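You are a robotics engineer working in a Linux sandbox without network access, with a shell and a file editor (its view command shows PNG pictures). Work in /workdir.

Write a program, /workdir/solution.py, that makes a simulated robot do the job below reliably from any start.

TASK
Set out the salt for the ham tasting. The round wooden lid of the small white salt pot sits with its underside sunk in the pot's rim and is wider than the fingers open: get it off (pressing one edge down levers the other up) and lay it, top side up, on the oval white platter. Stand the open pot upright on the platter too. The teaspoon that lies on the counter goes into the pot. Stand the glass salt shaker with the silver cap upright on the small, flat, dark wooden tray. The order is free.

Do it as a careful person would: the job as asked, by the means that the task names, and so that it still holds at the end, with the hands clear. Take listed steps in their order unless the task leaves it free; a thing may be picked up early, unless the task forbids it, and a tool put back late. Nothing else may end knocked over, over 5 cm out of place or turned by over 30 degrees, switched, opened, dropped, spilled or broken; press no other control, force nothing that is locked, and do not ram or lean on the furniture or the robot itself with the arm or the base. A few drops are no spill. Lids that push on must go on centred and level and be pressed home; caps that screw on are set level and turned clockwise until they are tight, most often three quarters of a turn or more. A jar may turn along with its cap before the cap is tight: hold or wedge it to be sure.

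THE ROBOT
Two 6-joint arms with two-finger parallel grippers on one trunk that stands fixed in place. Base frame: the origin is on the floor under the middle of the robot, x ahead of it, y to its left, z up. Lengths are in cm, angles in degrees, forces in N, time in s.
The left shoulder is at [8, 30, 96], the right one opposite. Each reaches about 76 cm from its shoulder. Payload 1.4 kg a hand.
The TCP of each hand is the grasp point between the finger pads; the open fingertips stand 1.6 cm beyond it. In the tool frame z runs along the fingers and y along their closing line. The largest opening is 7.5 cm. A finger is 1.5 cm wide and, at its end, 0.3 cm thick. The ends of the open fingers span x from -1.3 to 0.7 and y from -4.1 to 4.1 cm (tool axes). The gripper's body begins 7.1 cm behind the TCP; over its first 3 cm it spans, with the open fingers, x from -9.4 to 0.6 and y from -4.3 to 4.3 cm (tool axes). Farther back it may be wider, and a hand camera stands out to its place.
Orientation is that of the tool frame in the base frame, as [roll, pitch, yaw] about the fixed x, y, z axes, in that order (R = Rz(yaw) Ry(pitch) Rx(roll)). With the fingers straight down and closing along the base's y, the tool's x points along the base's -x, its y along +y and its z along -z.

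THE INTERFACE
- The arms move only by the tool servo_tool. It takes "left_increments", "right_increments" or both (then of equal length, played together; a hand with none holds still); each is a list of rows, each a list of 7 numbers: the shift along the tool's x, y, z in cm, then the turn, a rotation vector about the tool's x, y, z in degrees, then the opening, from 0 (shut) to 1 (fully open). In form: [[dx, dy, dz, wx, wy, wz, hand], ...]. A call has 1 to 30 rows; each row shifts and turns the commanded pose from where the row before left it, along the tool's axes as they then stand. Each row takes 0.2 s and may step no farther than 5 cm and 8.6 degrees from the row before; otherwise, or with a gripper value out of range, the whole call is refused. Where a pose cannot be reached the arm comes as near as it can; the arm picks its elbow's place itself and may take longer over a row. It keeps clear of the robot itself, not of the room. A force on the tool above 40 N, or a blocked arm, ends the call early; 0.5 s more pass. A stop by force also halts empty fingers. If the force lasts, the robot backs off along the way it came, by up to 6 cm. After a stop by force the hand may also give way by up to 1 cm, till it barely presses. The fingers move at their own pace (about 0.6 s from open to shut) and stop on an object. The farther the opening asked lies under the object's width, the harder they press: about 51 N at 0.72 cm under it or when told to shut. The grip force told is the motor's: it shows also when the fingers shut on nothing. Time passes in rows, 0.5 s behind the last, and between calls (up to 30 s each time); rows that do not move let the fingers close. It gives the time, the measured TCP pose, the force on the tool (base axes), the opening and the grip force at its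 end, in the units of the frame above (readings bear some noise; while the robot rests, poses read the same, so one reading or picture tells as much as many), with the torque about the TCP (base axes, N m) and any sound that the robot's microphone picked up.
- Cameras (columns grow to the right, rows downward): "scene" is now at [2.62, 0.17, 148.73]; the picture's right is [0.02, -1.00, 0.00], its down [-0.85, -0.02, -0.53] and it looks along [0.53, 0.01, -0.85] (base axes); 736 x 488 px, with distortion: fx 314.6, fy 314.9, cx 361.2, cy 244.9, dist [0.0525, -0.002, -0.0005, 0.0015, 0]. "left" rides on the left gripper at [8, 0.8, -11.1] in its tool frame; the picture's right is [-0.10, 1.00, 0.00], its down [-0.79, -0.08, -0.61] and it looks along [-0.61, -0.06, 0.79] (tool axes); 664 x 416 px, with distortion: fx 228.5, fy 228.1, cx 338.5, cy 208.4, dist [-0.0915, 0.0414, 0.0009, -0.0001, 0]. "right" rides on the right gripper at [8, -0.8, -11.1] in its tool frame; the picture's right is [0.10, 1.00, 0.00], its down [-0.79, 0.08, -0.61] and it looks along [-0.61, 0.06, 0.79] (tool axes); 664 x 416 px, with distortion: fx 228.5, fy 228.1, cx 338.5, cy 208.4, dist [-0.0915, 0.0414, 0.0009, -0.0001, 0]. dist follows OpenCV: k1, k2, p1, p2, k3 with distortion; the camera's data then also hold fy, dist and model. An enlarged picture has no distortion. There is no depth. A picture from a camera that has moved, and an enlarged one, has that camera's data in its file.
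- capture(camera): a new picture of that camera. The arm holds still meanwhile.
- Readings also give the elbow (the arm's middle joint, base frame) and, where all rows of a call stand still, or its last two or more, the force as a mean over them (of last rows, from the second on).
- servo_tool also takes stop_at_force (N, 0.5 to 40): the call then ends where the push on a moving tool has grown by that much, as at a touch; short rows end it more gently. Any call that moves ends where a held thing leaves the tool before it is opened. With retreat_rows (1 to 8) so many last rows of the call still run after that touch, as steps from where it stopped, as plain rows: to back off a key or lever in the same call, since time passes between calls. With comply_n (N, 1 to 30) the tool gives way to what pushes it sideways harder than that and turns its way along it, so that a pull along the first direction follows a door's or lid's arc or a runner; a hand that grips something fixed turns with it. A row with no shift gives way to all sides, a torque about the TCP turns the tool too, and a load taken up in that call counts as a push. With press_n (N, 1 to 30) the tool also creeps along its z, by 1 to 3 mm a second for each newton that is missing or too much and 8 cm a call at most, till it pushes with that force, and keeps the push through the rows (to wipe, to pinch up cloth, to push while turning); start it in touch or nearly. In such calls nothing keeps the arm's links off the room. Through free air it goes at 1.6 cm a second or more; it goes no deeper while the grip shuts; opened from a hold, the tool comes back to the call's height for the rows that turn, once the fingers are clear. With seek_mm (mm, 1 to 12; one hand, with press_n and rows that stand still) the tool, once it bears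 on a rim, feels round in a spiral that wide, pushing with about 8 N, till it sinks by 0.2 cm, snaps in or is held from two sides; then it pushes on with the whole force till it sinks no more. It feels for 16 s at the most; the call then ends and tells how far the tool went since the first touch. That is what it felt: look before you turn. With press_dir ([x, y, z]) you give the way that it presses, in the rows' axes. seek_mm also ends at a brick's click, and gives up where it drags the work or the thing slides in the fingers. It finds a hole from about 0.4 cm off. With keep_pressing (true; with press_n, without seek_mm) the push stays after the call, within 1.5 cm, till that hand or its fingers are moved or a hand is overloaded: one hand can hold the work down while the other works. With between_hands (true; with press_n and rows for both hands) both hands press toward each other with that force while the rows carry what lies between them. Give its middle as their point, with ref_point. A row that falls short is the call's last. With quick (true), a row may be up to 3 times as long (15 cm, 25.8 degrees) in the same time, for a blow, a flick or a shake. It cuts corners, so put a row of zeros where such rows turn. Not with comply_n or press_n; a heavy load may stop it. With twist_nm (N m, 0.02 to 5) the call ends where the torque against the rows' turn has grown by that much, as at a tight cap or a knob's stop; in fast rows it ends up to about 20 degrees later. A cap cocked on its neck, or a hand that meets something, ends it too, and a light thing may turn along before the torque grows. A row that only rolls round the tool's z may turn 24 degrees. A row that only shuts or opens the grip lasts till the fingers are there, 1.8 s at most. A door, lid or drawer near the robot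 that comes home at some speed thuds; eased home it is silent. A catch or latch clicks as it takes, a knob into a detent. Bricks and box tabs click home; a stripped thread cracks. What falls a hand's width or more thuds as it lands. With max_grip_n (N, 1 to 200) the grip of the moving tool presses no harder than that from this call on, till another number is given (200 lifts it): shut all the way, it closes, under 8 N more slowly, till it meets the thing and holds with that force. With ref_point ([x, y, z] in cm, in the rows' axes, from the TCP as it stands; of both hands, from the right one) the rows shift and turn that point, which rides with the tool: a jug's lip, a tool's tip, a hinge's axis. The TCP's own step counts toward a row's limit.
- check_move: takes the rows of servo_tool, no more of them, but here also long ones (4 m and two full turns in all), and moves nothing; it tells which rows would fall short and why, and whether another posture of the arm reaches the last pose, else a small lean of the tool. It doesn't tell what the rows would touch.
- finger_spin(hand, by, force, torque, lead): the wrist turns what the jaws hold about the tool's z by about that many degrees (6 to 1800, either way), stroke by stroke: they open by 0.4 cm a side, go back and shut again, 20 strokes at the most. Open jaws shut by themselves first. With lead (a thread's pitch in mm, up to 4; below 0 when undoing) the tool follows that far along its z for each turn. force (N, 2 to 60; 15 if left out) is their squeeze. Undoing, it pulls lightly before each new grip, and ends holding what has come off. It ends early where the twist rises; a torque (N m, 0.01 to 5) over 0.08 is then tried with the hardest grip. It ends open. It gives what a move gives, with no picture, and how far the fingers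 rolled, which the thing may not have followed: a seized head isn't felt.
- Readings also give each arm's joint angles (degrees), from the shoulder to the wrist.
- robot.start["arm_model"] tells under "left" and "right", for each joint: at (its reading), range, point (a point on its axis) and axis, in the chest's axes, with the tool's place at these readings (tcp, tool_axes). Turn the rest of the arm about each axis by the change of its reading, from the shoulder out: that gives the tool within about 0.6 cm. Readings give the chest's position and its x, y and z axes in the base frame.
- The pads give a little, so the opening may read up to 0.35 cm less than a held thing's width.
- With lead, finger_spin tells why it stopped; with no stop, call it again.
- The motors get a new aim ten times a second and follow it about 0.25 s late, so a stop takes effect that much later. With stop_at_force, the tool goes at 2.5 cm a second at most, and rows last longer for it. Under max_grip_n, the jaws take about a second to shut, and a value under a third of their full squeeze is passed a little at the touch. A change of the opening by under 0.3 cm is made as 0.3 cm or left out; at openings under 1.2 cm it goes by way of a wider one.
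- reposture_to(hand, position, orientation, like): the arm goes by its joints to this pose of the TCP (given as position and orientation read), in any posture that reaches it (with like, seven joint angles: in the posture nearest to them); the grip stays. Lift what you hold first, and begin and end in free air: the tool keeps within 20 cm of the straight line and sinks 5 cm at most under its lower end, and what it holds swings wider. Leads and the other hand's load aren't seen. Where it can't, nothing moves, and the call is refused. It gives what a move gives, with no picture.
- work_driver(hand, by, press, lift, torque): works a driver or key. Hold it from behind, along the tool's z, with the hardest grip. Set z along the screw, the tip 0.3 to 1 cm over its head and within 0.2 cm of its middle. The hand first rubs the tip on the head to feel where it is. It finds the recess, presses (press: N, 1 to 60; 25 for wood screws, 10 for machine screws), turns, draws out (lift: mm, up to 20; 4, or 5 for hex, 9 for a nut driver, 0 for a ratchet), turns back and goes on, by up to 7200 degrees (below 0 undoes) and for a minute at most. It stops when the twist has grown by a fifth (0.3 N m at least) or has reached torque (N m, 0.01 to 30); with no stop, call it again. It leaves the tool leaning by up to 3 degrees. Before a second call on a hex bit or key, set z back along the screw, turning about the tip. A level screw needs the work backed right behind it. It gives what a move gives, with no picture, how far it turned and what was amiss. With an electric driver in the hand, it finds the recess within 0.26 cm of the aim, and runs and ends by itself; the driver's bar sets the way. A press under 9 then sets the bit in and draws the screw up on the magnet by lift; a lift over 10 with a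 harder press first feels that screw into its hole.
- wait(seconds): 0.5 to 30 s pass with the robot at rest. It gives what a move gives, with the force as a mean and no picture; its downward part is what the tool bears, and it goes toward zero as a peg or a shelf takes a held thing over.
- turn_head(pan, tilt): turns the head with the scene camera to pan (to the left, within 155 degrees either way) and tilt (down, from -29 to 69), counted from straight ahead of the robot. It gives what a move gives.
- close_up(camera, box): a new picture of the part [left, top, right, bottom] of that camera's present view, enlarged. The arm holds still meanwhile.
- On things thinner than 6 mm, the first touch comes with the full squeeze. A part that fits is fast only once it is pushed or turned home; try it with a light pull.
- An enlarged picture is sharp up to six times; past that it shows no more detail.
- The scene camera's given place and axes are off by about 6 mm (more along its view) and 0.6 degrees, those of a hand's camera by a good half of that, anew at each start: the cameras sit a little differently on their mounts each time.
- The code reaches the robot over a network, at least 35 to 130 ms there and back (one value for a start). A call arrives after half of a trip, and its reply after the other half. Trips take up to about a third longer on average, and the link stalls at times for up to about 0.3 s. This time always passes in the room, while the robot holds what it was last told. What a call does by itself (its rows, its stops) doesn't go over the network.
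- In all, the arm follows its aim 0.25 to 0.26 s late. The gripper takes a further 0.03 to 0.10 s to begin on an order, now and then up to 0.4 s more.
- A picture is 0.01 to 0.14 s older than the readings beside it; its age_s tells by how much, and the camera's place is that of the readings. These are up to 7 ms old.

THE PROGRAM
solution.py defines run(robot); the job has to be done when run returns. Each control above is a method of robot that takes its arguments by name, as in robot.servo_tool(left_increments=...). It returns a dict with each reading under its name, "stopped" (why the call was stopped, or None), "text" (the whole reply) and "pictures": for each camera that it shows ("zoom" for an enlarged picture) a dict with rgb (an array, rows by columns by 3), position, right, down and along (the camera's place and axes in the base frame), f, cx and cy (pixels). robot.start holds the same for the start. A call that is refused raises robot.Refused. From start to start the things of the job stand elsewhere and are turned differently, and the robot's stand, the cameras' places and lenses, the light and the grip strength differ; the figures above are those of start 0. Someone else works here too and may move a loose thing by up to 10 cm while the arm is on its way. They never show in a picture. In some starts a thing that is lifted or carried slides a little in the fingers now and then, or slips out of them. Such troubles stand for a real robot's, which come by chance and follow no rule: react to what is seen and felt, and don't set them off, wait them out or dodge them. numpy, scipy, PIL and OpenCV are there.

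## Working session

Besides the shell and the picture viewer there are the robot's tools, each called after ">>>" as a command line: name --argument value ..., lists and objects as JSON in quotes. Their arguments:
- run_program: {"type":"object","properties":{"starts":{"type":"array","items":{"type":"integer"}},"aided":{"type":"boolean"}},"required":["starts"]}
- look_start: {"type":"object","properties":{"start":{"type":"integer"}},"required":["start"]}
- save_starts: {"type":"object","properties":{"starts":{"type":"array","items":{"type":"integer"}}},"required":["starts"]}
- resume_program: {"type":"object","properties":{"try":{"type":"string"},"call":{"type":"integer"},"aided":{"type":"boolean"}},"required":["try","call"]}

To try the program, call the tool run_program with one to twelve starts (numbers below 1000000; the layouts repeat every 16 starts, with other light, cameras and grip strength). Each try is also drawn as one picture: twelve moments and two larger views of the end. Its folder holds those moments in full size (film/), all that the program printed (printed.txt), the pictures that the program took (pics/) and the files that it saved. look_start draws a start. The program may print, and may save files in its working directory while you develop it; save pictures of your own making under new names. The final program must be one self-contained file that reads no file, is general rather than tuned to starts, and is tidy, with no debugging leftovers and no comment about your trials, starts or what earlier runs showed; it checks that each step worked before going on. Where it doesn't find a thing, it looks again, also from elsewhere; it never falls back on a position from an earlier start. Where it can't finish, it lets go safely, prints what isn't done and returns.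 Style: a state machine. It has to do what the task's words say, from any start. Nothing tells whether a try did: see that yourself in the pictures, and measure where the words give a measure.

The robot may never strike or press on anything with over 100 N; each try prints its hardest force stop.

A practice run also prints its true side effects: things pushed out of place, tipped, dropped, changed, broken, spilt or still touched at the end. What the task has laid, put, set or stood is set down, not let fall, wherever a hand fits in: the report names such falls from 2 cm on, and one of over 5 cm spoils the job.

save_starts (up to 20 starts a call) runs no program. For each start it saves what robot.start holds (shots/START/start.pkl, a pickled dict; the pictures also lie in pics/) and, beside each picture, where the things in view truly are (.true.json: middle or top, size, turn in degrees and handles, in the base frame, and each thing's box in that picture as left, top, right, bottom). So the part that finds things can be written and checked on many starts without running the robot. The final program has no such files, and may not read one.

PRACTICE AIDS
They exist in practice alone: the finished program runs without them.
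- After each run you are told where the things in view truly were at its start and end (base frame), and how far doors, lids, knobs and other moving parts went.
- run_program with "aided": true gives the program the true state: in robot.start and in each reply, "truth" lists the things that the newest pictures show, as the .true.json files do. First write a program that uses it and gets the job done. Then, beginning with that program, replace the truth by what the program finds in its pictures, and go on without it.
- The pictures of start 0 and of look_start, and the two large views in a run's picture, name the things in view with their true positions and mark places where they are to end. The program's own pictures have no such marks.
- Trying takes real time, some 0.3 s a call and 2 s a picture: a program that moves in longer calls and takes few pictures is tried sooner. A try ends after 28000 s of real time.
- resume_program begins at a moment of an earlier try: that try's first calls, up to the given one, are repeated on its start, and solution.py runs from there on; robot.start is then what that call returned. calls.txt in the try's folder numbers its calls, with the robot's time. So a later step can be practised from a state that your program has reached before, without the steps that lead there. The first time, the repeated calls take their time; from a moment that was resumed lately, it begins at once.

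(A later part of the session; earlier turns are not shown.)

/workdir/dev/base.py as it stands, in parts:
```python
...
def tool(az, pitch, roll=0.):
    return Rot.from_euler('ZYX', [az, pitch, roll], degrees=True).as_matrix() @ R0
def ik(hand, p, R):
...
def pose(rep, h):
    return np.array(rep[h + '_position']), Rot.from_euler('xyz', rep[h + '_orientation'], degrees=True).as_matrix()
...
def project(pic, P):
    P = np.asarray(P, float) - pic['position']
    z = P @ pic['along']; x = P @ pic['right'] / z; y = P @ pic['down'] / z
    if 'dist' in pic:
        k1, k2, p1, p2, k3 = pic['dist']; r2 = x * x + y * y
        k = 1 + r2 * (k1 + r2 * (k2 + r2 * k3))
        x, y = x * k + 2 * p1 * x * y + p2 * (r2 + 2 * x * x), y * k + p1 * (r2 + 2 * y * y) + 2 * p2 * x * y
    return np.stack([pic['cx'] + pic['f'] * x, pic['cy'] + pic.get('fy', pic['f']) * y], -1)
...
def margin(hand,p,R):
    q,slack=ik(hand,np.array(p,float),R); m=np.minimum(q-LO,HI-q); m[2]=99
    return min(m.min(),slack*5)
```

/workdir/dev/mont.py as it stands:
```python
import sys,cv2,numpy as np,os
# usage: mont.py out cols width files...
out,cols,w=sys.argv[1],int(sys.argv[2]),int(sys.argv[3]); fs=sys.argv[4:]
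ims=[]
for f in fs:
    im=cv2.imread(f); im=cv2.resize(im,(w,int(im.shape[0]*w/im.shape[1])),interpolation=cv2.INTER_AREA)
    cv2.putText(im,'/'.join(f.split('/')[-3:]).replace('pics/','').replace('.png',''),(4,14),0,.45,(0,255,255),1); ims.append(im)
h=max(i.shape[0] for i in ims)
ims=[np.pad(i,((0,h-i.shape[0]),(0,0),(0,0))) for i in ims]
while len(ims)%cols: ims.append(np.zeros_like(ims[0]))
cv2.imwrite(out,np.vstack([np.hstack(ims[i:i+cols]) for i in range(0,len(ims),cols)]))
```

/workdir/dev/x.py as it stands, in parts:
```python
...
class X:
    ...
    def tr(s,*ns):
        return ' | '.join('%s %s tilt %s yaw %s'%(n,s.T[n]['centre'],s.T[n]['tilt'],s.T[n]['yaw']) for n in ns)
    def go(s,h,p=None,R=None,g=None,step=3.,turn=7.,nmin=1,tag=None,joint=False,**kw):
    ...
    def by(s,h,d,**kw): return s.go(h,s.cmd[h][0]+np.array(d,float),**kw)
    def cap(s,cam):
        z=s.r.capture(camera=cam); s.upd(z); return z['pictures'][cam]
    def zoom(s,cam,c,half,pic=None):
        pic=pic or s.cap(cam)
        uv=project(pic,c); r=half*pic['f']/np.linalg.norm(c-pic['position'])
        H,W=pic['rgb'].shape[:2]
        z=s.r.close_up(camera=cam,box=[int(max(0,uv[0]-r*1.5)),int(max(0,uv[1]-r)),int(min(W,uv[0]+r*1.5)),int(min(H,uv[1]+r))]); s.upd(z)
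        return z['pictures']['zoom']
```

View /tmp/a.png

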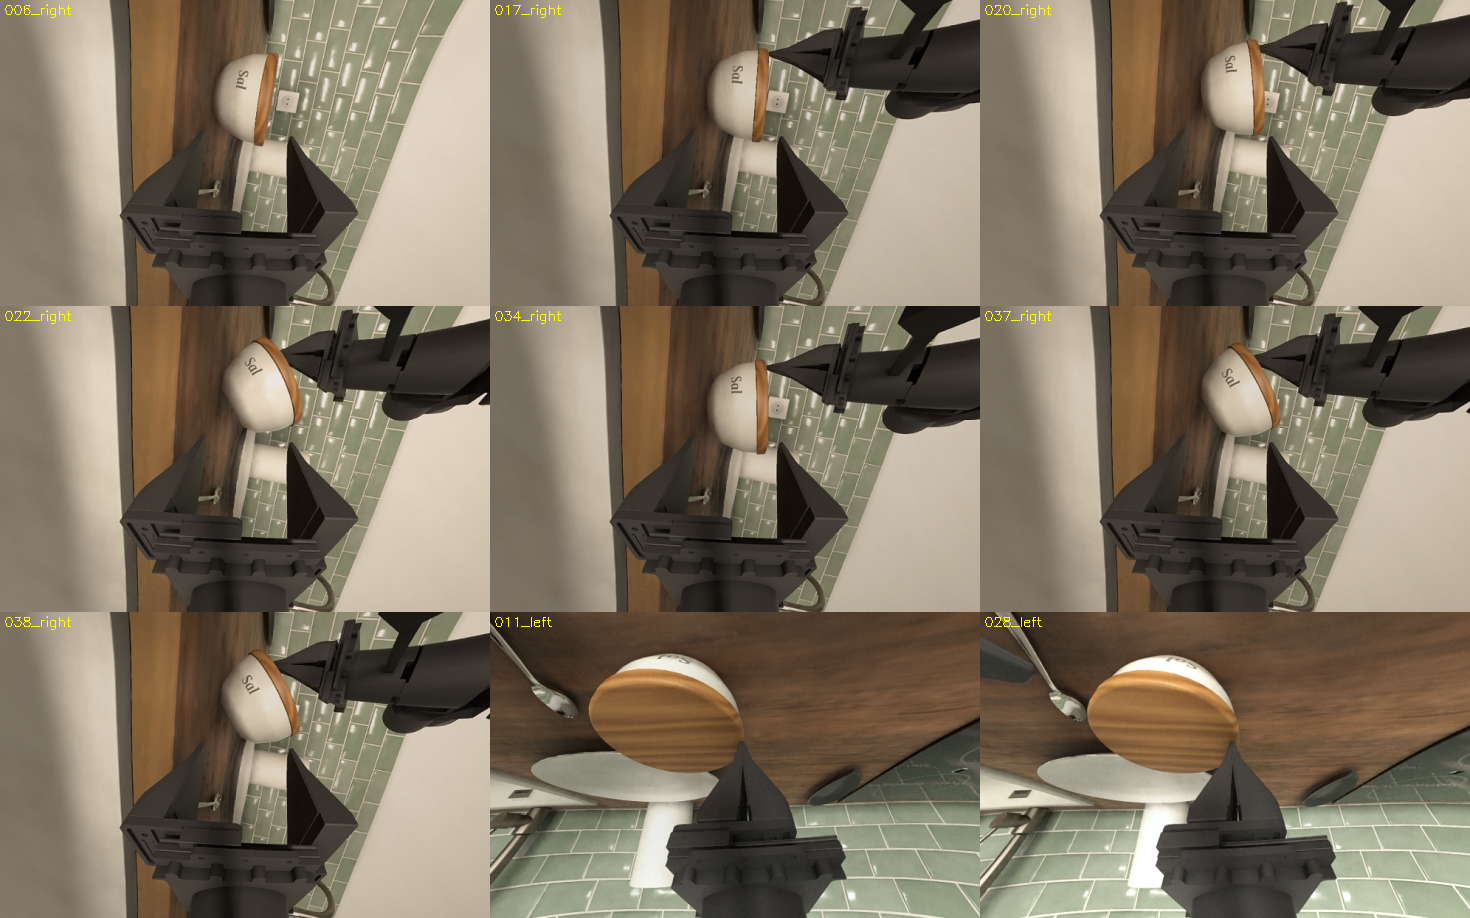

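```bash
cd /workdir && cat > solution.py <<'EOF'
import sys; sys.path.insert(0,'/workdir/dev')
from x import *
def run(robot):
    x=X(robot); c=x.c('salt bowl lid'); print(c)
    x.by('left',[0,0,16],R=tool(0,65,0),g=0); x.by('right',[-3,0,14])
    x.go('right',[30,-15,110],tool(10,30,45))
    x.go('right',c+[-11,-8,0],tool(25,10,90),tag='view'); print(ik('right',*x.cmd['right']))
    pr=x.cap('right')
    for d,R in (([0,6.5],tool(0,70,0)),([0,6.8],tool(0,70,0)),([0,7.1],tool(0,70,0)),([-6.2,0],tool(0,72,90)),([-6.6,0],tool(0,72,90)),([-7,0],tool(0,72,90))):
        c=x.c('salt bowl lid')+[*d,0]; print(d,margin('left',c+[0,0,7],R))
        x.go('left',c+[0,0,6],R,g=0,joint=True)
        x.go('left',c+[0,0,1.4],tag='touch',step=.7)
        for k in range(7):
            x.by('left',[0,0,-.6],nmin=2); print('   ',x.rep['left_position'],x.tr('salt bowl lid','salt bowl'))
            if k in(1,): x.cap('right')
            if x.T['salt bowl']['tilt']>10 or x.T['salt bowl lid']['tilt']>30: break
            if x.rep['left_position'][2]<96.5: break
        x.cap('right')
        x.go('left',c+[0,0,5],step=.7); print('  up ',x.tr('salt bowl lid','salt bowl'))
    print('\n'*3000)
EOF
```

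```text
(no output)
```

>>> run_program --starts '[13]' --aided true

```text
start 13: the program ran to its end; ended at 62 s after 53 calls; force stops 0; side effects: none; picture: runs/009_start13/film.png
truly, at the start (base frame, cm): salt bowl lid middle [50.0, 9.9, 96.4], turned -90.0 degrees; serving platter middle [69.5, -7.1, 91.4], turned -90.0 degrees; teaspoon middle [45.4, -2.8, 90.7], turned -21.0 degrees; salt bowl middle [50.0, 9.9, 93.0], turned -90.0 degrees; salt shaker middle [43.1, -12.7, 96.1], turned -23.0 degrees; mill tray middle [46.8, -25.9, 90.4], turned 98.0 degrees; salt shaker cap middle [43.1, -12.7, 102.6], turned -23.0 degrees
truly, at the end (base frame, cm): salt bowl lid middle [50.3, 9.7, 96.4], turned -90.0 degrees; serving platter middle [69.5, -7.1, 91.4], turned -90.0 degrees; teaspoon middle [45.4, -2.8, 90.7], turned -21.0 degrees; salt bowl middle [50.1, 9.9, 93.0], turned -90.0 degrees; salt shaker middle [43.1, -12.7, 96.1], turned -23.0 degrees; mill tray middle [46.8, -25.9, 90.4], turned 98.0 degrees; salt shaker cap middle [43.1, -12.7, 102.6], turned -23.0 degrees; linen top drawer middle [56.9, 1.5, 58.0], slid to 0.0 (shut 0.0, open 41.0)
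truly, parts that move: linen top drawer slides from 0 (shut) to 410 (open) mm: 0 at the start, 0 to 0 on the way, 0 at the end
```

```bash
cd /workdir/runs/; cd $(ls -d 0* | tail -1); grep . printed.txt | sed 's/salt bowl//g' | cut -c1-130; python3 - <<'EOF'
import cv2,glob,numpy as np
fs=sorted(glob.glob('pics/*right.png'))[2:]
ims=[cv2.resize(cv2.imread(f)[20:220,250:450],(330,330)) for f in fs]
while len(ims)%4: ims.append(ims[0]*0)
cv2.imwrite('/tmp/a.png',np.vstack([np.hstack(ims[i:i+4]) for i in range(0,len(ims),4)]))
EOF
```

```text
[50.   9.9 96.4]
view r cmd [39.   1.9 96.4] at [39.13, 1.7, 96.34] [100.6, 0.4, 114.8] F [-1.9, -4.8, 3.6] gap 7.5 0.0  
(array([ 46.36,  12.87,   0.  , 147.57, -59.71, 111.02,  93.89]), np.float64(31.342230847067874))
[0, 6.5] 1.491124263792642
touch l cmd [50.  16.4 97.8] at [50.12, 16.55, 97.97] [179.9, 20.1, 180.0] F [2.5, -1.1, 0.8] gap 0.0 39.3  
    [50.02, 16.61, 97.1]  lid [50.0, 9.8, 96.4] tilt 0 yaw -90.0 |  [50.0, 9.9, 93.0] tilt 0 yaw -90.0
    [50.01, 16.62, 96.32]  lid [50.0, 9.7, 96.4] tilt 0 yaw -91.0 |  [50.0, 9.9, 93.0] tilt 0 yaw -90.0
  up   lid [50.0, 9.7, 96.4] tilt 0 yaw -91.0 |  [50.0, 9.9, 93.0] tilt 0 yaw -90.0
[0, 6.8] 1.673474930777175
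touch l cmd [50.  16.5 97.8] at [50.07, 16.63, 97.33] [179.5, 19.4, 179.9] F [1.7, -1.5, 0.9] gap 0.0 39.1  
    [50.08, 16.61, 96.73]  lid [50.0, 9.7, 96.4] tilt 0 yaw -91.0 |  [50.0, 9.9, 93.0] tilt 0 yaw -90.0
    [50.17, 16.59, 96.24]  lid [50.0, 9.6, 96.4] tilt 0 yaw -91.0 |  [50.0, 9.9, 93.0] tilt 0 yaw -90.0
  up   lid [50.0, 9.6, 96.4] tilt 0 yaw -91.0 |  [50.0, 9.9, 93.0] tilt 0 yaw -90.0
[0, 7.1] 2.022816870495717
touch l cmd [50.  16.7 97.8] at [50.08, 16.75, 97.22] [179.5, 19.4, -179.9] F [6.0, -1.6, 1.7] gap 0.0 39.0  
    [50.08, 16.74, 96.7]  lid [50.0, 9.6, 96.4] tilt 0 yaw -91.0 |  [50.0, 9.9, 93.0] tilt 0 yaw -90.0
    [50.14, 16.71, 96.23]  lid [50.0, 9.6, 96.4] tilt 0 yaw -91.0 |  [50.0, 9.9, 93.0] tilt 0 yaw -90.0
  up   lid [50.0, 9.6, 96.4] tilt 0 yaw -91.0 |  [50.0, 9.9, 93.0] tilt 0 yaw -90.0
[-6.2, 0] 9.123123042241133
touch l cmd [43.8  9.6 97.8] at [43.96, 9.71, 98.31] [161.6, 0.6, 90.3] F [5.0, -4.5, 6.2] gap 0.0 39.1  
    [43.96, 9.73, 98.24]  lid [50.0, 9.6, 96.4] tilt 0 yaw -91.0 |  [50.0, 9.9, 93.0] tilt 0 yaw -90.0
    [43.97, 9.75, 98.2]  lid [50.0, 9.6, 96.4] tilt 0 yaw -91.0 |  [50.0, 9.9, 93.0] tilt 0 yaw -90.0
    [44.0, 9.77, 98.17]  lid [50.1, 9.6, 96.4] tilt 0 yaw -91.0 |  [50.0, 9.9, 93.0] tilt 0 yaw -90.0
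    [43.99, 9.71, 98.1]  lid [50.1, 9.6, 96.5] tilt 0 yaw -91.0 |  [50.0, 9.9, 93.0] tilt 0 yaw -90.0
    [44.01, 9.73, 98.07]  lid [50.1, 9.6, 96.5] tilt 0 yaw -91.0 |  [50.0, 9.9, 93.0] tilt 0 yaw -90.0
    [44.17, 9.74, 98.04]  lid [50.2, 9.7, 96.5] tilt 0 yaw -90.0 |  [50.0, 9.9, 93.0] tilt 0 yaw -90.0
    [44.19, 9.73, 98.0]  lid [50.3, 9.7, 96.5] tilt 0 yaw -90.0 |  [50.1, 9.9, 93.0] tilt 0 yaw -90.0
  up   lid [50.3, 9.7, 96.4] tilt 0 yaw -90.0 |  [50.1, 9.9, 93.0] tilt 0 yaw -90.0
[-6.6, 0] 9.356574115394181
touch l cmd [43.7  9.7 97.8] at [43.85, 9.65, 97.48] [162.1, -0.7, 90.0] F [4.9, -7.1, 2.8] gap 0.0 38.8  
    [43.71, 9.7, 96.85]  lid [50.3, 9.7, 96.4] tilt 0 yaw -90.0 |  [50.1, 9.9, 93.0] tilt 0 yaw -90.0
    [43.84, 9.56, 96.54]  lid [50.3, 9.7, 96.4] tilt 0 yaw -90.0 |  [50.1, 9.9, 93.0] tilt 0 yaw -90.0
    [44.05, 9.51, 96.14]  lid [50.3, 9.7, 96.4] tilt 0 yaw -90.0 |  [50.1, 9.9, 93.0] tilt 0 yaw -90.0
  up   lid [50.3, 9.7, 96.4] tilt 0 yaw -90.0 |  [50.1, 9.9, 93.0] tilt 0 yaw -90.0
[-7, 0] 9.770651784633628
touch l cmd [43.3  9.7 97.8] at [43.53, 9.77, 97.39] [162.3, -0.8, 89.9] F [3.4, -2.7, 1.4] gap 0.0 39.3  
    [43.51, 9.77, 96.83]  lid [50.3, 9.7, 96.4] tilt 0 yaw -90.0 |  [50.1, 9.9, 93.0] tilt 0 yaw -90.0
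    [43.63, 9.7, 96.42]  lid [50.3, 9.7, 96.4] tilt 0 yaw -90.0 |  [50.1, 9.9, 93.0] tilt 0 yaw -90.0
  up   lid [50.3, 9.7, 96.4] tilt 0 yaw -90.0 |  [50.1, 9.9, 93.0] tilt 0 yaw -90.0
```

View /tmp/a.png

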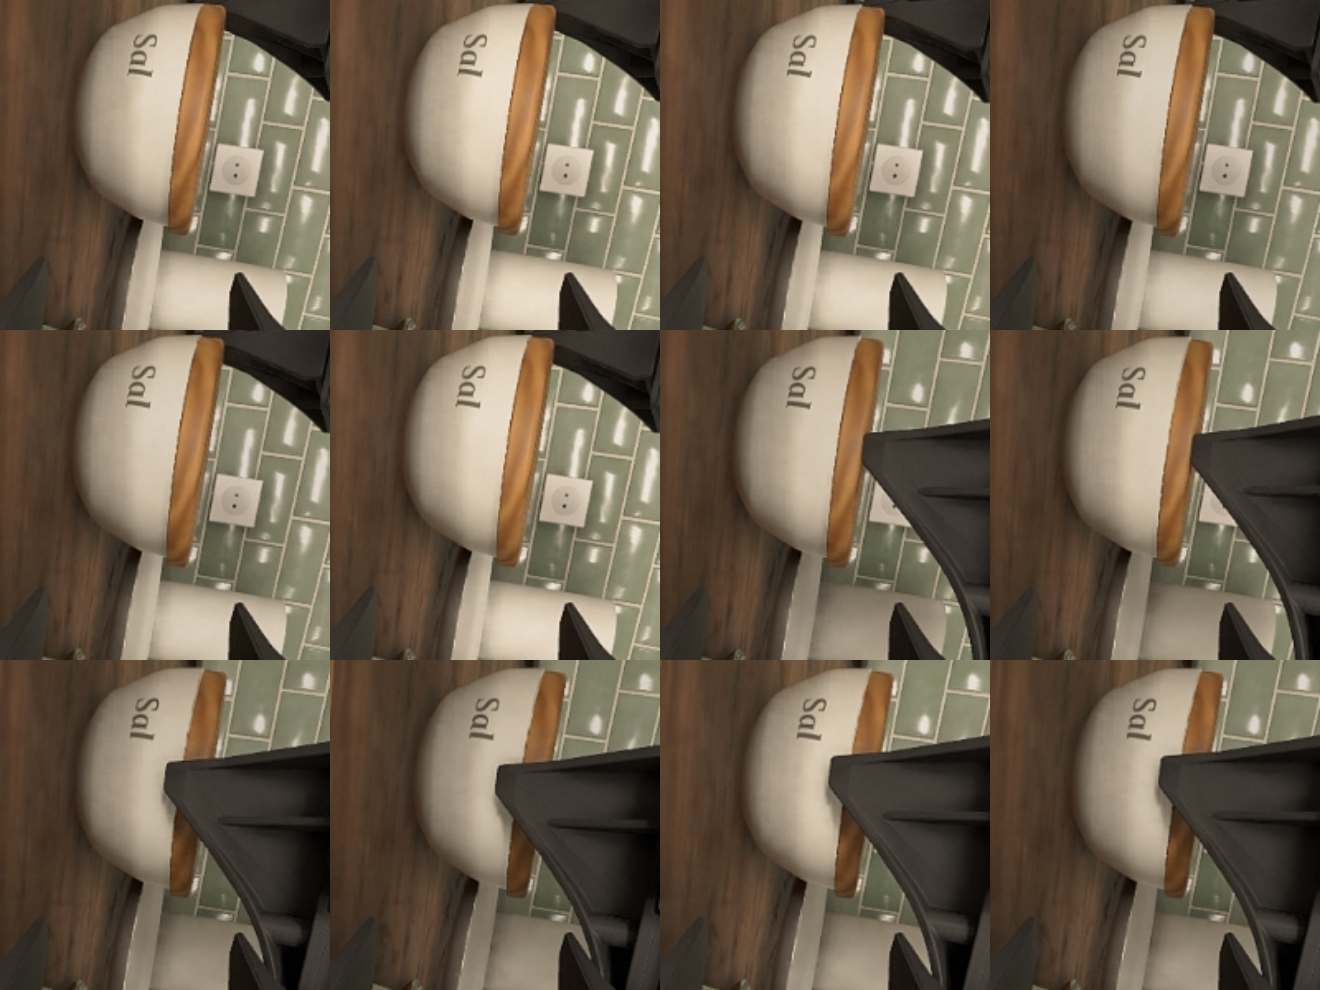

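```bash
cd /workdir && cat > solution.py <<'EOF'
import sys; sys.path.insert(0,'/workdir/dev')
from x import *
def run(robot):
    x=X(robot); c=x.c('salt bowl lid'); print(c)
    x.by('left',[0,0,16],R=tool(0,60,0),g=0); x.by('right',[-3,0,14])
    x.go('right',[30,-15,110],tool(10,30,45))
    x.go('right',c+[-1,-9,0],tool(50,10,90),tag='view',joint=True); print(ik('right',*x.cmd['right']))
    for pitch,out in ((8,0),(8,.4),(0,.3),(15,.3)):
        c=x.c('salt bowl lid')
        x.go('left',c+[0,0,6],tool(-20,60,0),joint=True)
        x.go('left',c+[0,0,1.2],step=.7); x.by('left',[-1.3,0,0],step=.4); x.by('left',[0,0,7]); print('shifted',x.tr('salt bowl lid','salt bowl'))
        c=x.c('salt bowl lid')+[-5.8,0,0]; R=tool(0,pitch,90); print(pitch,out,margin('left',c+[0,0,2],R))
        x.go('left',c+[0,0,7],R,g=0,joint=True)
        x.go('left',c+[0,0,1.2],tag='touch',step=.7)
        for k in range(8):
            x.by('left',[-out*.6*(k>1),0,-.6],nmin=2); print('   ',x.rep['left_position'],x.tr('salt bowl lid','salt bowl'))
            if k in(1,): x.cap('right')
            if x.T['salt bowl']['tilt']>14 or x.T['salt bowl lid']['tilt']>30: break
            if x.rep['left_position'][2]<96: break
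        x.cap('right')
        x.go('left',c+[0,0,7],step=.7); print('  up ',x.tr('salt bowl lid','salt bowl'))
    print('\n'*3000)
EOF
```

```text
(no output)
```

>>> run_program --starts '[13]' --aided true

```text
start 13: the program ran to its end; ended at 118 s after 72 calls; force stops 0; side effects: salt shaker tipped; salt shaker/cap is still touched; picture: runs/010_start13/film.png
truly, at the start (base frame, cm): salt bowl lid middle [50.0, 9.9, 96.4], turned -90.0 degrees; serving platter middle [69.5, -7.1, 91.4], turned -90.0 degrees; teaspoon middle [45.4, -2.8, 90.7], turned -21.0 degrees; salt bowl middle [50.0, 9.9, 93.0], turned -90.0 degrees; salt shaker middle [43.1, -12.7, 96.1], turned -23.0 degrees; mill tray middle [46.8, -25.9, 90.4], turned 98.0 degrees; salt shaker cap middle [43.1, -12.7, 102.6], turned -23.0 degrees
truly, at the end (base frame, cm): salt bowl lid middle [49.9, 9.9, 96.4], turned -87.0 degrees; serving platter middle [69.5, -7.1, 91.4], turned -90.0 degrees; teaspoon middle [45.4, -2.8, 90.7], turned -21.0 degrees; salt bowl middle [50.1, 10.0, 93.0], turned -87.0 degrees; salt shaker middle [46.5, -11.6, 92.3], turned -60.0 degrees; mill tray middle [46.8, -25.9, 90.4], turned 98.0 degrees; salt shaker cap middle [52.1, -8.3, 92.2], turned -60.0 degrees; big kitchen roll middle [90.0, -8.1, 101.4], turned -90.0 degrees; linen top drawer middle [56.9, 1.5, 58.0], slid to 0.0 (shut 0.0, open 41.0)
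truly, parts that move: linen top drawer slides from 0 (shut) to 410 (open) mm: 0 at the start, 0 to 0 on the way, 0 at the end
```

```bash
cd /workdir/runs/; cd $(ls -d 0* | tail -1); grep . printed.txt | sed 's/salt bowl//g' | cut -c1-130; python3 - <<'EOF'
import cv2,glob,numpy as np
fs=sorted(glob.glob('pics/*right.png'))[1:]
ims=[cv2.resize(np.rot90(cv2.imread(f)[0:240,240:480]).copy(),(330,330)) for f in fs]
while len(ims)%4: ims.append(ims[0]*0)
cv2.imwrite('/tmp/a.png',np.vstack([np.hstack(ims[i:i+4]) for i in range(0,len(ims),4)]))
EOF
```

```text
[50.   9.9 96.4]
view r cmd [49.   0.9 96.4] at [49.41, 0.98, 99.91] [94.8, 3.8, 139.5] F [-3.0, -1.8, 7.7] gap 7.45 0.0  
(array([ 23.42,  28.57,   0.  , 122.26, -49.68,  63.86,  85.03]), np.float64(21.44730088834436))
shifted  lid [50.0, 9.9, 96.4] tilt 0 yaw -90.0 |  [50.0, 9.9, 93.0] tilt 0 yaw -90.0
8 0 36.71502543248366
touch l cmd [44.2  9.9 97.6] at [44.32, 9.87, 97.88] [97.7, 0.4, 90.1] F [0.2, -0.5, 2.8] gap 0.0 39.7  
    [44.33, 9.89, 97.24]  lid [50.0, 9.9, 96.4] tilt 0 yaw -90.0 |  [50.0, 9.9, 93.0] tilt 0 yaw -90.0
    [44.28, 9.85, 96.75]  lid [50.0, 9.9, 96.4] tilt 0 yaw -90.0 |  [50.0, 9.9, 93.0] tilt 0 yaw -90.0
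    [44.41, 9.8, 96.71]  lid [50.1, 9.9, 96.4] tilt 0 yaw -90.0 |  [50.0, 9.9, 93.0] tilt 0 yaw -90.0
    [44.48, 9.77, 96.67]  lid [50.1, 9.9, 96.4] tilt 0 yaw -90.0 |  [50.0, 9.9, 93.0] tilt 0 yaw -90.0
    [44.52, 9.69, 96.64]  lid [50.2, 9.9, 96.4] tilt 0 yaw -89.0 |  [50.0, 9.9, 93.0] tilt 0 yaw -90.0
    [44.54, 9.63, 96.6]  lid [50.2, 9.9, 96.4] tilt 0 yaw -89.0 |  [50.0, 9.9, 93.0] tilt 0 yaw -90.0
    [44.62, 9.62, 96.61]  lid [50.2, 9.9, 96.4] tilt 0 yaw -89.0 |  [50.0, 9.9, 93.0] tilt 0 yaw -90.0
    [44.66, 9.59, 96.59]  lid [50.2, 9.9, 96.4] tilt 0 yaw -89.0 |  [50.0, 9.9, 93.0] tilt 0 yaw -90.0
  up   lid [50.0, 9.9, 96.4] tilt 0 yaw -89.0 |  [50.0, 9.9, 93.0] tilt 0 yaw -90.0
shifted  lid [50.0, 9.9, 96.4] tilt 0 yaw -89.0 |  [50.0, 9.9, 93.0] tilt 0 yaw -90.0
8 0.4 36.71502543248366
touch l cmd [44.2  9.9 97.6] at [44.42, 9.82, 98.03] [97.8, 0.4, 90.1] F [0.0, -0.5, 1.7] gap 0.0 39.6  
    [44.36, 9.91, 97.51]  lid [50.0, 9.9, 96.4] tilt 0 yaw -89.0 |  [50.0, 9.9, 93.0] tilt 0 yaw -90.0
    [44.38, 9.94, 96.82]  lid [50.0, 9.9, 96.4] tilt 0 yaw -89.0 |  [50.0, 9.9, 93.0] tilt 0 yaw -90.0
    [44.32, 9.86, 96.71]  lid [50.0, 9.9, 96.4] tilt 0 yaw -89.0 |  [50.0, 9.9, 93.0] tilt 0 yaw -90.0
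    [44.2, 9.87, 96.66]  lid [49.9, 9.9, 96.5] tilt 1 yaw -89.0 |  [50.0, 9.9, 93.1] tilt 1 yaw -90.0
    [43.97, 9.79, 96.52]  lid [49.7, 9.9, 96.6] tilt 3 yaw -89.0 |  [49.9, 9.9, 93.2] tilt 3 yaw -90.0
    [43.7, 9.78, 96.39]  lid [49.5, 10.0, 96.7] tilt 5 yaw -89.0 |  [49.7, 9.9, 93.3] tilt 5 yaw -89.0
    [43.34, 9.84, 96.18]  lid [49.1, 10.1, 96.8] tilt 8 yaw -89.0 |  [49.6, 10.0, 93.4] tilt 8 yaw -89.0
    [43.19, 9.82, 96.07]  lid [48.9, 10.1, 96.9] tilt 10 yaw -88.0 |  [49.5, 10.0, 93.5] tilt 10 yaw -89.0
  up   lid [50.3, 10.0, 96.4] tilt 0 yaw -88.0 |  [50.0, 9.9, 93.0] tilt 0 yaw -89.0
shifted  lid [50.2, 10.0, 96.4] tilt 0 yaw -88.0 |  [50.0, 9.9, 93.0] tilt 0 yaw -89.0
0 0.3 14.50333354279931
touch l cmd [44.4 10.  97.6] at [44.58, 10.0, 98.2] [89.7, 0.4, 90.1] F [-0.3, -0.1, 3.6] gap 0.0 39.6  
    [44.57, 9.96, 97.56]  lid [50.2, 10.0, 96.4] tilt 0 yaw -88.0 |  [50.0, 9.9, 93.0] tilt 0 yaw -89.0
    [44.55, 9.94, 96.89]  lid [50.2, 10.0, 96.4] tilt 0 yaw -88.0 |  [50.0, 9.9, 93.0] tilt 0 yaw -89.0
    [44.49, 9.9, 96.52]  lid [50.2, 10.0, 96.4] tilt 0 yaw -88.0 |  [50.0, 9.9, 93.0] tilt 0 yaw -89.0
    [44.39, 9.95, 96.46]  lid [50.2, 10.0, 96.4] tilt 0 yaw -88.0 |  [50.0, 9.9, 93.0] tilt 0 yaw -89.0
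    [44.28, 9.92, 96.38]  lid [50.1, 10.0, 96.5] tilt 1 yaw -88.0 |  [50.0, 9.9, 93.1] tilt 1 yaw -89.0
    [44.21, 9.87, 96.32]  lid [50.0, 10.0, 96.5] tilt 2 yaw -88.0 |  [49.9, 10.0, 93.1] tilt 2 yaw -89.0
    [43.91, 9.81, 96.17]  lid [49.7, 10.1, 96.7] tilt 5 yaw -87.0 |  [49.8, 10.0, 93.2] tilt 5 yaw -88.0
    [43.9, 9.71, 96.14]  lid [49.7, 9.9, 96.7] tilt 6 yaw -87.0 |  [49.8, 9.9, 93.3] tilt 5 yaw -88.0
  up   lid [49.8, 9.9, 96.4] tilt 0 yaw -87.0 |  [50.1, 10.0, 93.0] tilt 0 yaw -88.0
shifted  lid [49.8, 9.9, 96.4] tilt 0 yaw -87.0 |  [50.1, 10.0, 93.0] tilt 0 yaw -88.0
15 0.3 41.20256961696262
touch l cmd [44.   9.9 97.6] at [44.33, 9.78, 98.17] [104.9, 0.3, 90.0] F [0.5, 0.6, 1.9] gap 0.0 39.4  
    [44.28, 9.79, 97.55]  lid [49.8, 9.9, 96.4] tilt 0 yaw -87.0 |  [50.1, 10.0, 93.0] tilt 0 yaw -88.0
    [44.33, 9.78, 96.97]  lid [49.8, 9.9, 96.4] tilt 0 yaw -87.0 |  [50.1, 10.0, 93.0] tilt 0 yaw -88.0
    [44.32, 9.76, 96.94]  lid [49.8, 9.9, 96.4] tilt 0 yaw -87.0 |  [50.1, 10.0, 93.0] tilt 0 yaw -88.0
    [44.32, 9.71, 96.88]  lid [49.8, 9.9, 96.4] tilt 0 yaw -87.0 |  [50.1, 10.0, 93.0] tilt 0 yaw -88.0
    [44.31, 9.66, 96.83]  lid [49.8, 9.9, 96.4] tilt 0 yaw -87.0 |  [50.1, 10.0, 93.0] tilt 0 yaw -88.0
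    [44.14, 9.65, 96.74]  lid [49.6, 9.9, 96.5] tilt 1 yaw -87.0 |  [50.0, 10.0, 93.1] tilt 1 yaw -88.0
    [44.11, 9.52, 96.68]  lid [49.6, 9.9, 96.5] tilt 2 yaw -87.0 |  [50.0, 10.0, 93.1] tilt 2 yaw -87.0
    [43.96, 9.53, 96.61]  lid [49.4, 9.9, 96.6] tilt 3 yaw -87.0 |  [49.9, 10.0, 93.2] tilt 3 yaw -87.0
  up   lid [49.9, 9.9, 96.4] tilt 0 yaw -87.0 |  [50.1, 10.0, 93.0] tilt 0 yaw -87.0
```

View /tmp/a.png

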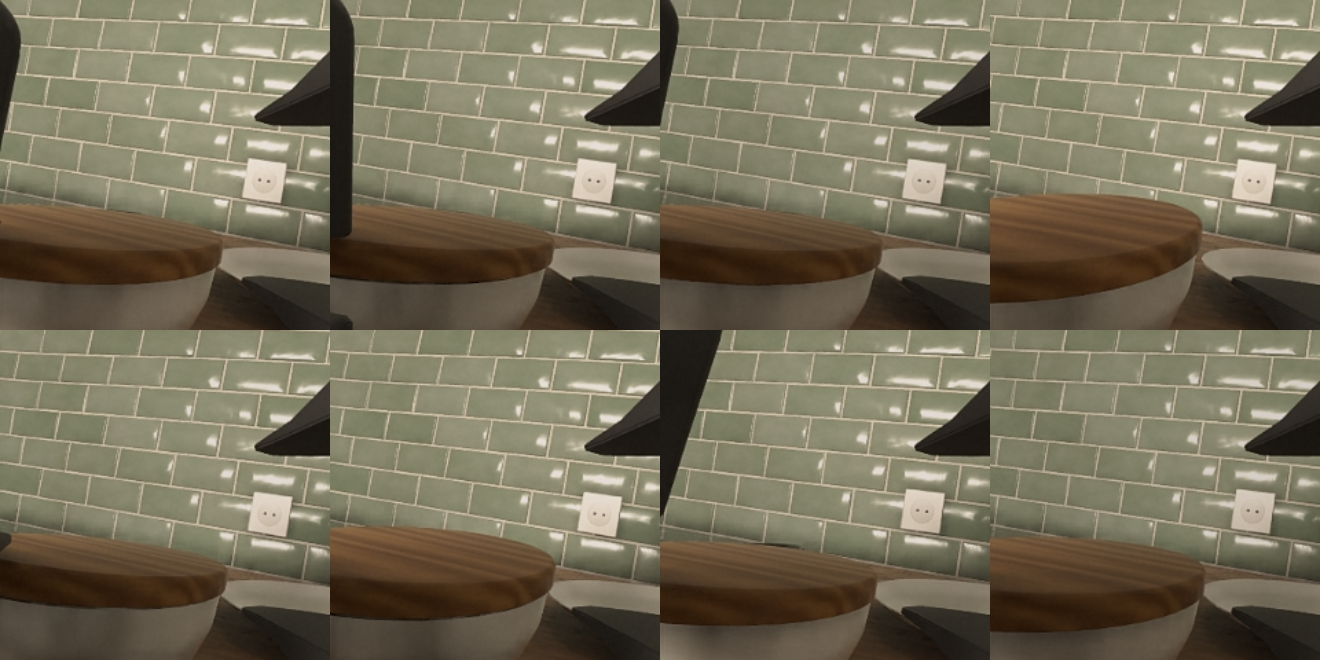

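```bash
cd /workdir && cat > solution.py <<'EOF'
import sys; sys.path.insert(0,'/workdir/dev')
from x import *
def run(robot):
    x=X(robot); c=x.c('salt bowl lid'); print(c)
    h='left'
    x.by('left',[0,0,16],R=tool(0,60,0),g=4/7.5)
    az=-25; u=np.array([np.cos(np.radians(az)),np.sin(np.radians(az)),0]); R=tool(az,14,90); up=np.array([0,0,1.])
    off=1.6*R[:,2]-2*R[:,1]   # tcp -> lower tip
    def tip(r,z): return np.array([c[0],c[1],z])-r*u-off
    print(R[:,1],margin(h,tip(10,95),R))
    x.go(h,tip(10,100),R,joint=True); x.go(h,tip(9,94.8),tag='pre'); x.cap(h)
    for r,z in ((6.5,94.8),(5.9,94.8),(5.5,94.9),(5.4,95.4),(5.3,95.9),(5.2,96.4),(5.0,96.9),(4.5,97.3),(3.8,97.5),(3,97.7),(2.4,97.7)):
        x.go(h,tip(r,z),step=.4); p,Rm=pose(x.rep,h); t=p+1.6*Rm[:,2]-2*Rm[:,1]
        print(r,z,'tip r %.2f z %.2f'%((c-t)@u,t[2]),x.rep['left_wrist_force'],x.tr('salt bowl lid','salt bowl'))
        robot.close_up(camera=h,box=[220,90,460,240])
    x.go(h,x.cmd[h][0]-1.3*R[:,1],g=0,nmin=5,tag='shut'); print(x.tr('salt bowl lid','salt bowl')); x.cap(h)
    x.by(h,[0,0,4],step=1,tag='lift'); print(x.tr('salt bowl lid','salt bowl')); x.cap(h)
    x.by(h,[0,10,6],R=tool(az,-15,90),step=1,tag='lift'); print(x.tr('salt bowl lid','salt bowl')); x.cap(h)
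    x.zoom('scene',x.c('salt bowl'),9)
    print('\n'*3000)
EOF
```

```text
(no output)
```

>>> run_program --starts '[13]' --aided true

```text
start 13: the program ran to its end; ended at 27 s after 34 calls; force stops 0; side effects: none; picture: runs/011_start13/film.png
truly, at the start (base frame, cm): salt bowl lid middle [50.0, 9.9, 96.4], turned -90.0 degrees; serving platter middle [69.5, -7.1, 91.4], turned -90.0 degrees; teaspoon middle [45.4, -2.8, 90.7], turned -21.0 degrees; salt bowl middle [50.0, 9.9, 93.0], turned -90.0 degrees; salt shaker middle [43.1, -12.7, 96.1], turned -23.0 degrees; mill tray middle [46.8, -25.9, 90.4], turned 98.0 degrees; salt shaker cap middle [43.1, -12.7, 102.6], turned -23.0 degrees
truly, at the end (base frame, cm): salt bowl lid middle [50.0, 9.9, 96.4], turned -90.0 degrees; serving platter middle [69.5, -7.1, 91.4], turned -90.0 degrees; teaspoon middle [45.4, -2.8, 90.7], turned -21.0 degrees; salt bowl middle [50.0, 9.9, 93.0], turned -90.0 degrees; salt shaker middle [43.1, -12.7, 96.1], turned -23.0 degrees; mill tray middle [46.8, -25.9, 90.4], turned 98.0 degrees; salt shaker cap middle [43.1, -12.7, 102.6], turned -23.0 degrees
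truly, parts that move: linen top drawer slides from 0 (shut) to 410 (open) mm: 0 at the start, 0 to 0 on the way, 0 at the end
```

```bash
cd /workdir/runs/; cd $(ls -d 0* | tail -1); grep . printed.txt | sed 's/salt bowl//g' | cut -c1-150; python3 ../../dev/mont.py /tmp/a.png 4 380 $(ls pics/*.png | tail -n +4 | grep -v scene)
```

```text
[50.   9.9 96.4]
[ 0.22 -0.1   0.97] 13.304580074156775
pre l cmd [40.87 14.16 97.13] at [40.87, 14.08, 97.41] [103.7, 0.3, 65.2] F [-0.7, -0.1, 2.9] gap 4.0 0.0  
6.5 94.8 tip r 6.75 z 94.46 [-3.0, 0.4, 1.6]  lid [50.0, 9.9, 96.4] tilt 0 yaw -90.0 |  [50.0, 9.9, 93.0] tilt 0 yaw -90.0
5.9 94.8 tip r 6.14 z 94.58 [-3.3, 0.8, 0.8]  lid [50.0, 9.9, 96.4] tilt 0 yaw -90.0 |  [50.0, 9.9, 93.0] tilt 0 yaw -90.0
5.5 94.9 tip r 5.70 z 94.72 [-4.6, 3.3, 1.9]  lid [50.0, 9.9, 96.4] tilt 0 yaw -90.0 |  [50.0, 9.9, 93.0] tilt 0 yaw -90.0
5.4 95.4 tip r 5.61 z 94.91 [-1.2, -0.3, -3.0]  lid [50.0, 9.9, 96.4] tilt 0 yaw -90.0 |  [50.0, 9.9, 93.0] tilt 0 yaw -90.0
5.3 95.9 tip r 5.54 z 95.33 [0.1, 0.9, -3.0]  lid [50.0, 9.9, 96.4] tilt 0 yaw -90.0 |  [50.0, 9.9, 93.0] tilt 0 yaw -90.0
5.2 96.4 tip r 5.48 z 95.74 [-0.5, 0.1, -2.8]  lid [50.0, 9.9, 96.4] tilt 0 yaw -90.0 |  [50.0, 9.9, 93.0] tilt 0 yaw -90.0
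5.0 96.9 tip r 5.17 z 96.26 [-0.1, -0.1, -3.1]  lid [50.0, 9.9, 96.4] tilt 0 yaw -90.0 |  [50.0, 9.9, 93.0] tilt 0 yaw -90.0
4.5 97.3 tip r 4.71 z 96.80 [-2.7, -0.2, -0.9]  lid [50.0, 9.9, 96.4] tilt 0 yaw -90.0 |  [50.0, 9.9, 93.0] tilt 0 yaw -90.0
3.8 97.5 tip r 4.02 z 97.52 [-3.4, 1.0, -0.5]  lid [50.0, 9.9, 96.4] tilt 0 yaw -90.0 |  [50.0, 9.9, 93.0] tilt 0 yaw -90.0
3 97.7 tip r 3.15 z 97.72 [-3.4, 1.0, 0.0]  lid [50.0, 9.9, 96.4] tilt 0 yaw -90.0 |  [50.0, 9.9, 93.0] tilt 0 yaw -90.0
2.4 97.7 tip r 2.55 z 97.61 [-3.8, 1.7, 0.3]  lid [50.0, 9.9, 96.4] tilt 0 yaw -90.0 |  [50.0, 9.9, 93.0] tilt 0 yaw -90.0
shut l cmd [46.57 11.5  98.77] at [46.7, 11.39, 99.1] [103.6, 0.3, 65.2] F [1.0, -1.1, 3.4] gap 0.0 39.3  
 lid [50.0, 9.9, 96.4] tilt 0 yaw -90.0 |  [50.0, 9.9, 93.0] tilt 0 yaw -90.0
lift l cmd [ 46.57  11.5  102.77] at [46.47, 11.38, 102.18] [104.5, 0.1, 65.1] F [0.8, 0.8, -3.4] gap 0.0 39.8  
 lid [50.0, 9.9, 96.4] tilt 0 yaw -90.0 |  [50.0, 9.9, 93.0] tilt 0 yaw -90.0
lift l cmd [ 46.57  21.5  108.77] at [46.62, 21.27, 108.99] [74.9, -0.5, 65.4] F [-0.2, -2.0, 0.5] gap 0.0 39.9  
 lid [50.0, 9.9, 96.4] tilt 0 yaw -90.0 |  [50.0, 9.9, 93.0] tilt 0 yaw -90.0
```

View /tmp/a.png

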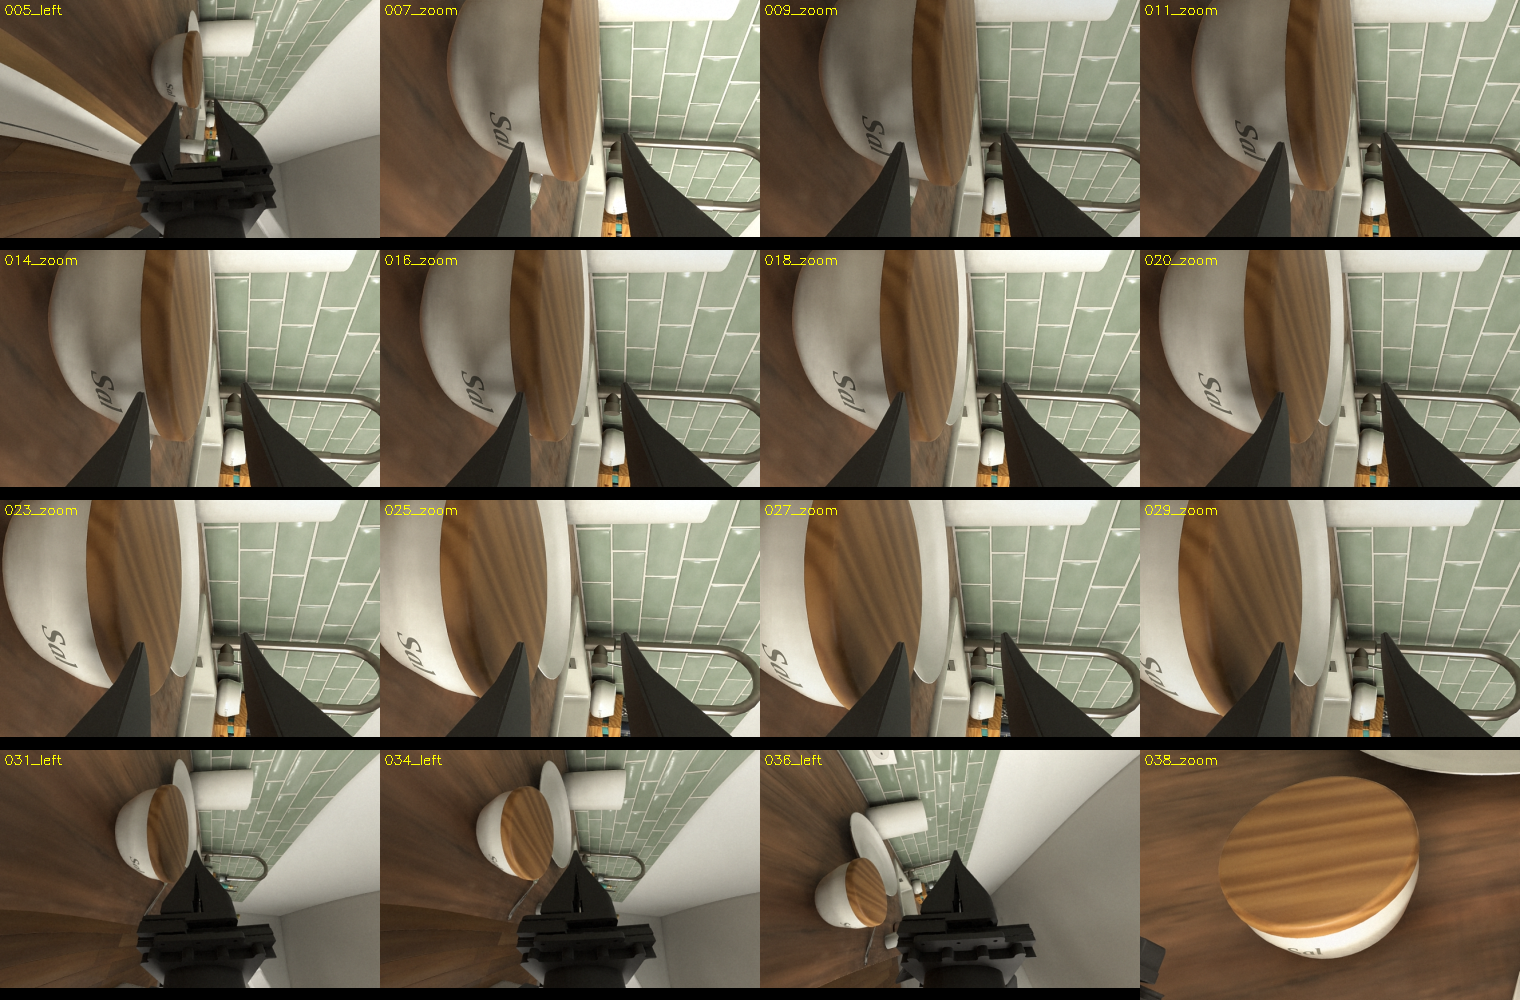

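```bash
cd /workdir && cat > dev/pv.py <<'EOF'
import json,cv2,numpy as np,sys
sys.path.insert(0,'/workdir/dev')
from base import *
np.set_printoptions(precision=2,suppress=True,linewidth=200)
def load(f):
    d=json.load(open(f.replace('.png','.json'))); d={k:(np.array(v) if isinstance(v,list) else v) for k,v in d.items()}
    d['rgb']=cv2.imread(f)[:,:,::-1].copy(); return d
EOF
cat > /tmp/t.py <<'EOF'
from pv import *
import pickle
# fingertip crops over starts
ims=[]
for h in('left','right'):
  for s in range(16):
    p=pickle.load(open(f'/workdir/shots/{s}/start.pkl','rb'))['pictures'][h]
    im=cv2.resize(p['rgb'][150:230,255:425,::-1],None,fx=2,fy=2,interpolation=cv2.INTER_CUBIC)
    A=np.array([p['right'],p['down'],p['along']])
    st=pickle.load(open(f'/workdir/shots/{s}/start.pkl','rb')); P,R=pose(st,h)
    for y in(-3.75,3.75):
        for xx in(.7,-1.3):
            uv=(project(p,P+R@[xx,y,1.6])-[255,150]+.5)*2-.5; cv2.circle(im,tuple(np.round(uv).astype(int)),1,(0,0,255),-1)
    ims.append(im)
cv2.imwrite('/tmp/a.png',np.vstack([np.hstack(ims[i:i+4]) for i in range(0,32,4)]))
EOF
cd dev && PYTHONPATH=. python3 /tmp/t.py
```

```text
Traceback (most recent call last):
  File "/tmp/t.py", line 1, in <module>
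    from pv import *
  File "/workdir/dev/pv.py", line 1, in <module>
    import json,cv2,numpy as np,sys
ModuleNotFoundError: No module named 'cv2'
```

View /tmp/a.png

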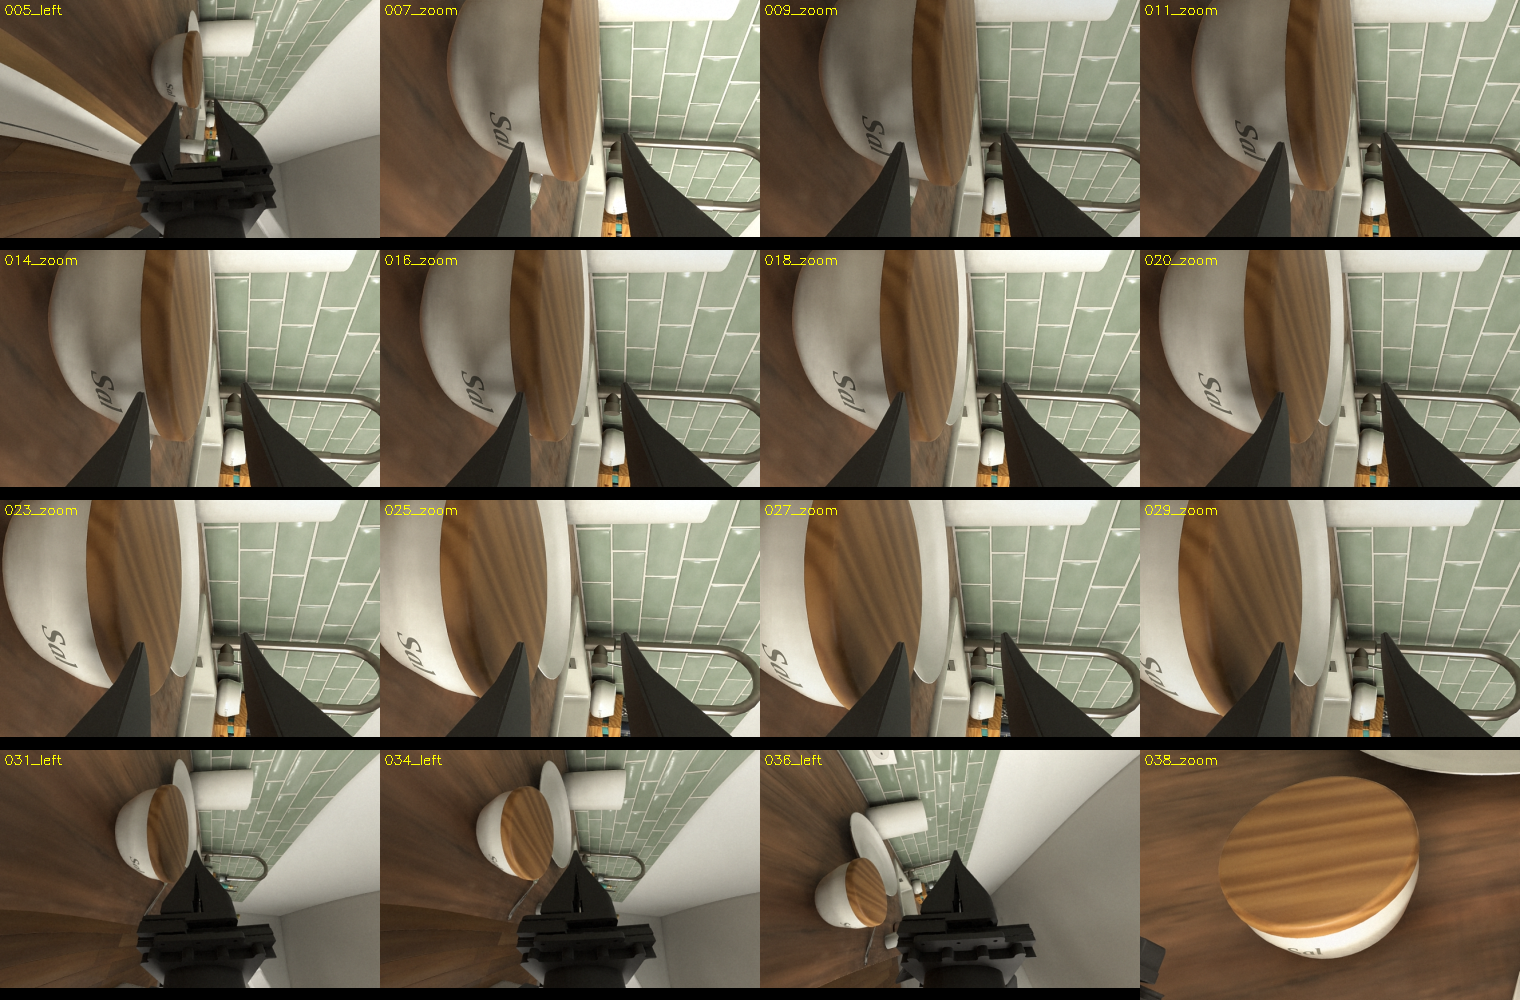

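```bash
cd /workdir/dev; echo $PYTHONPATH; cp /tmp/t.py t.py; python3 t.py && python3 -c "
import cv2
im=cv2.imread('/tmp/a.png'); cv2.imwrite('/tmp/a.png',np.vstack([im[:480],im[640:1120]]) if 0 else im[[*range(480),*range(640,960)]])"
```

```text
(no output)
```

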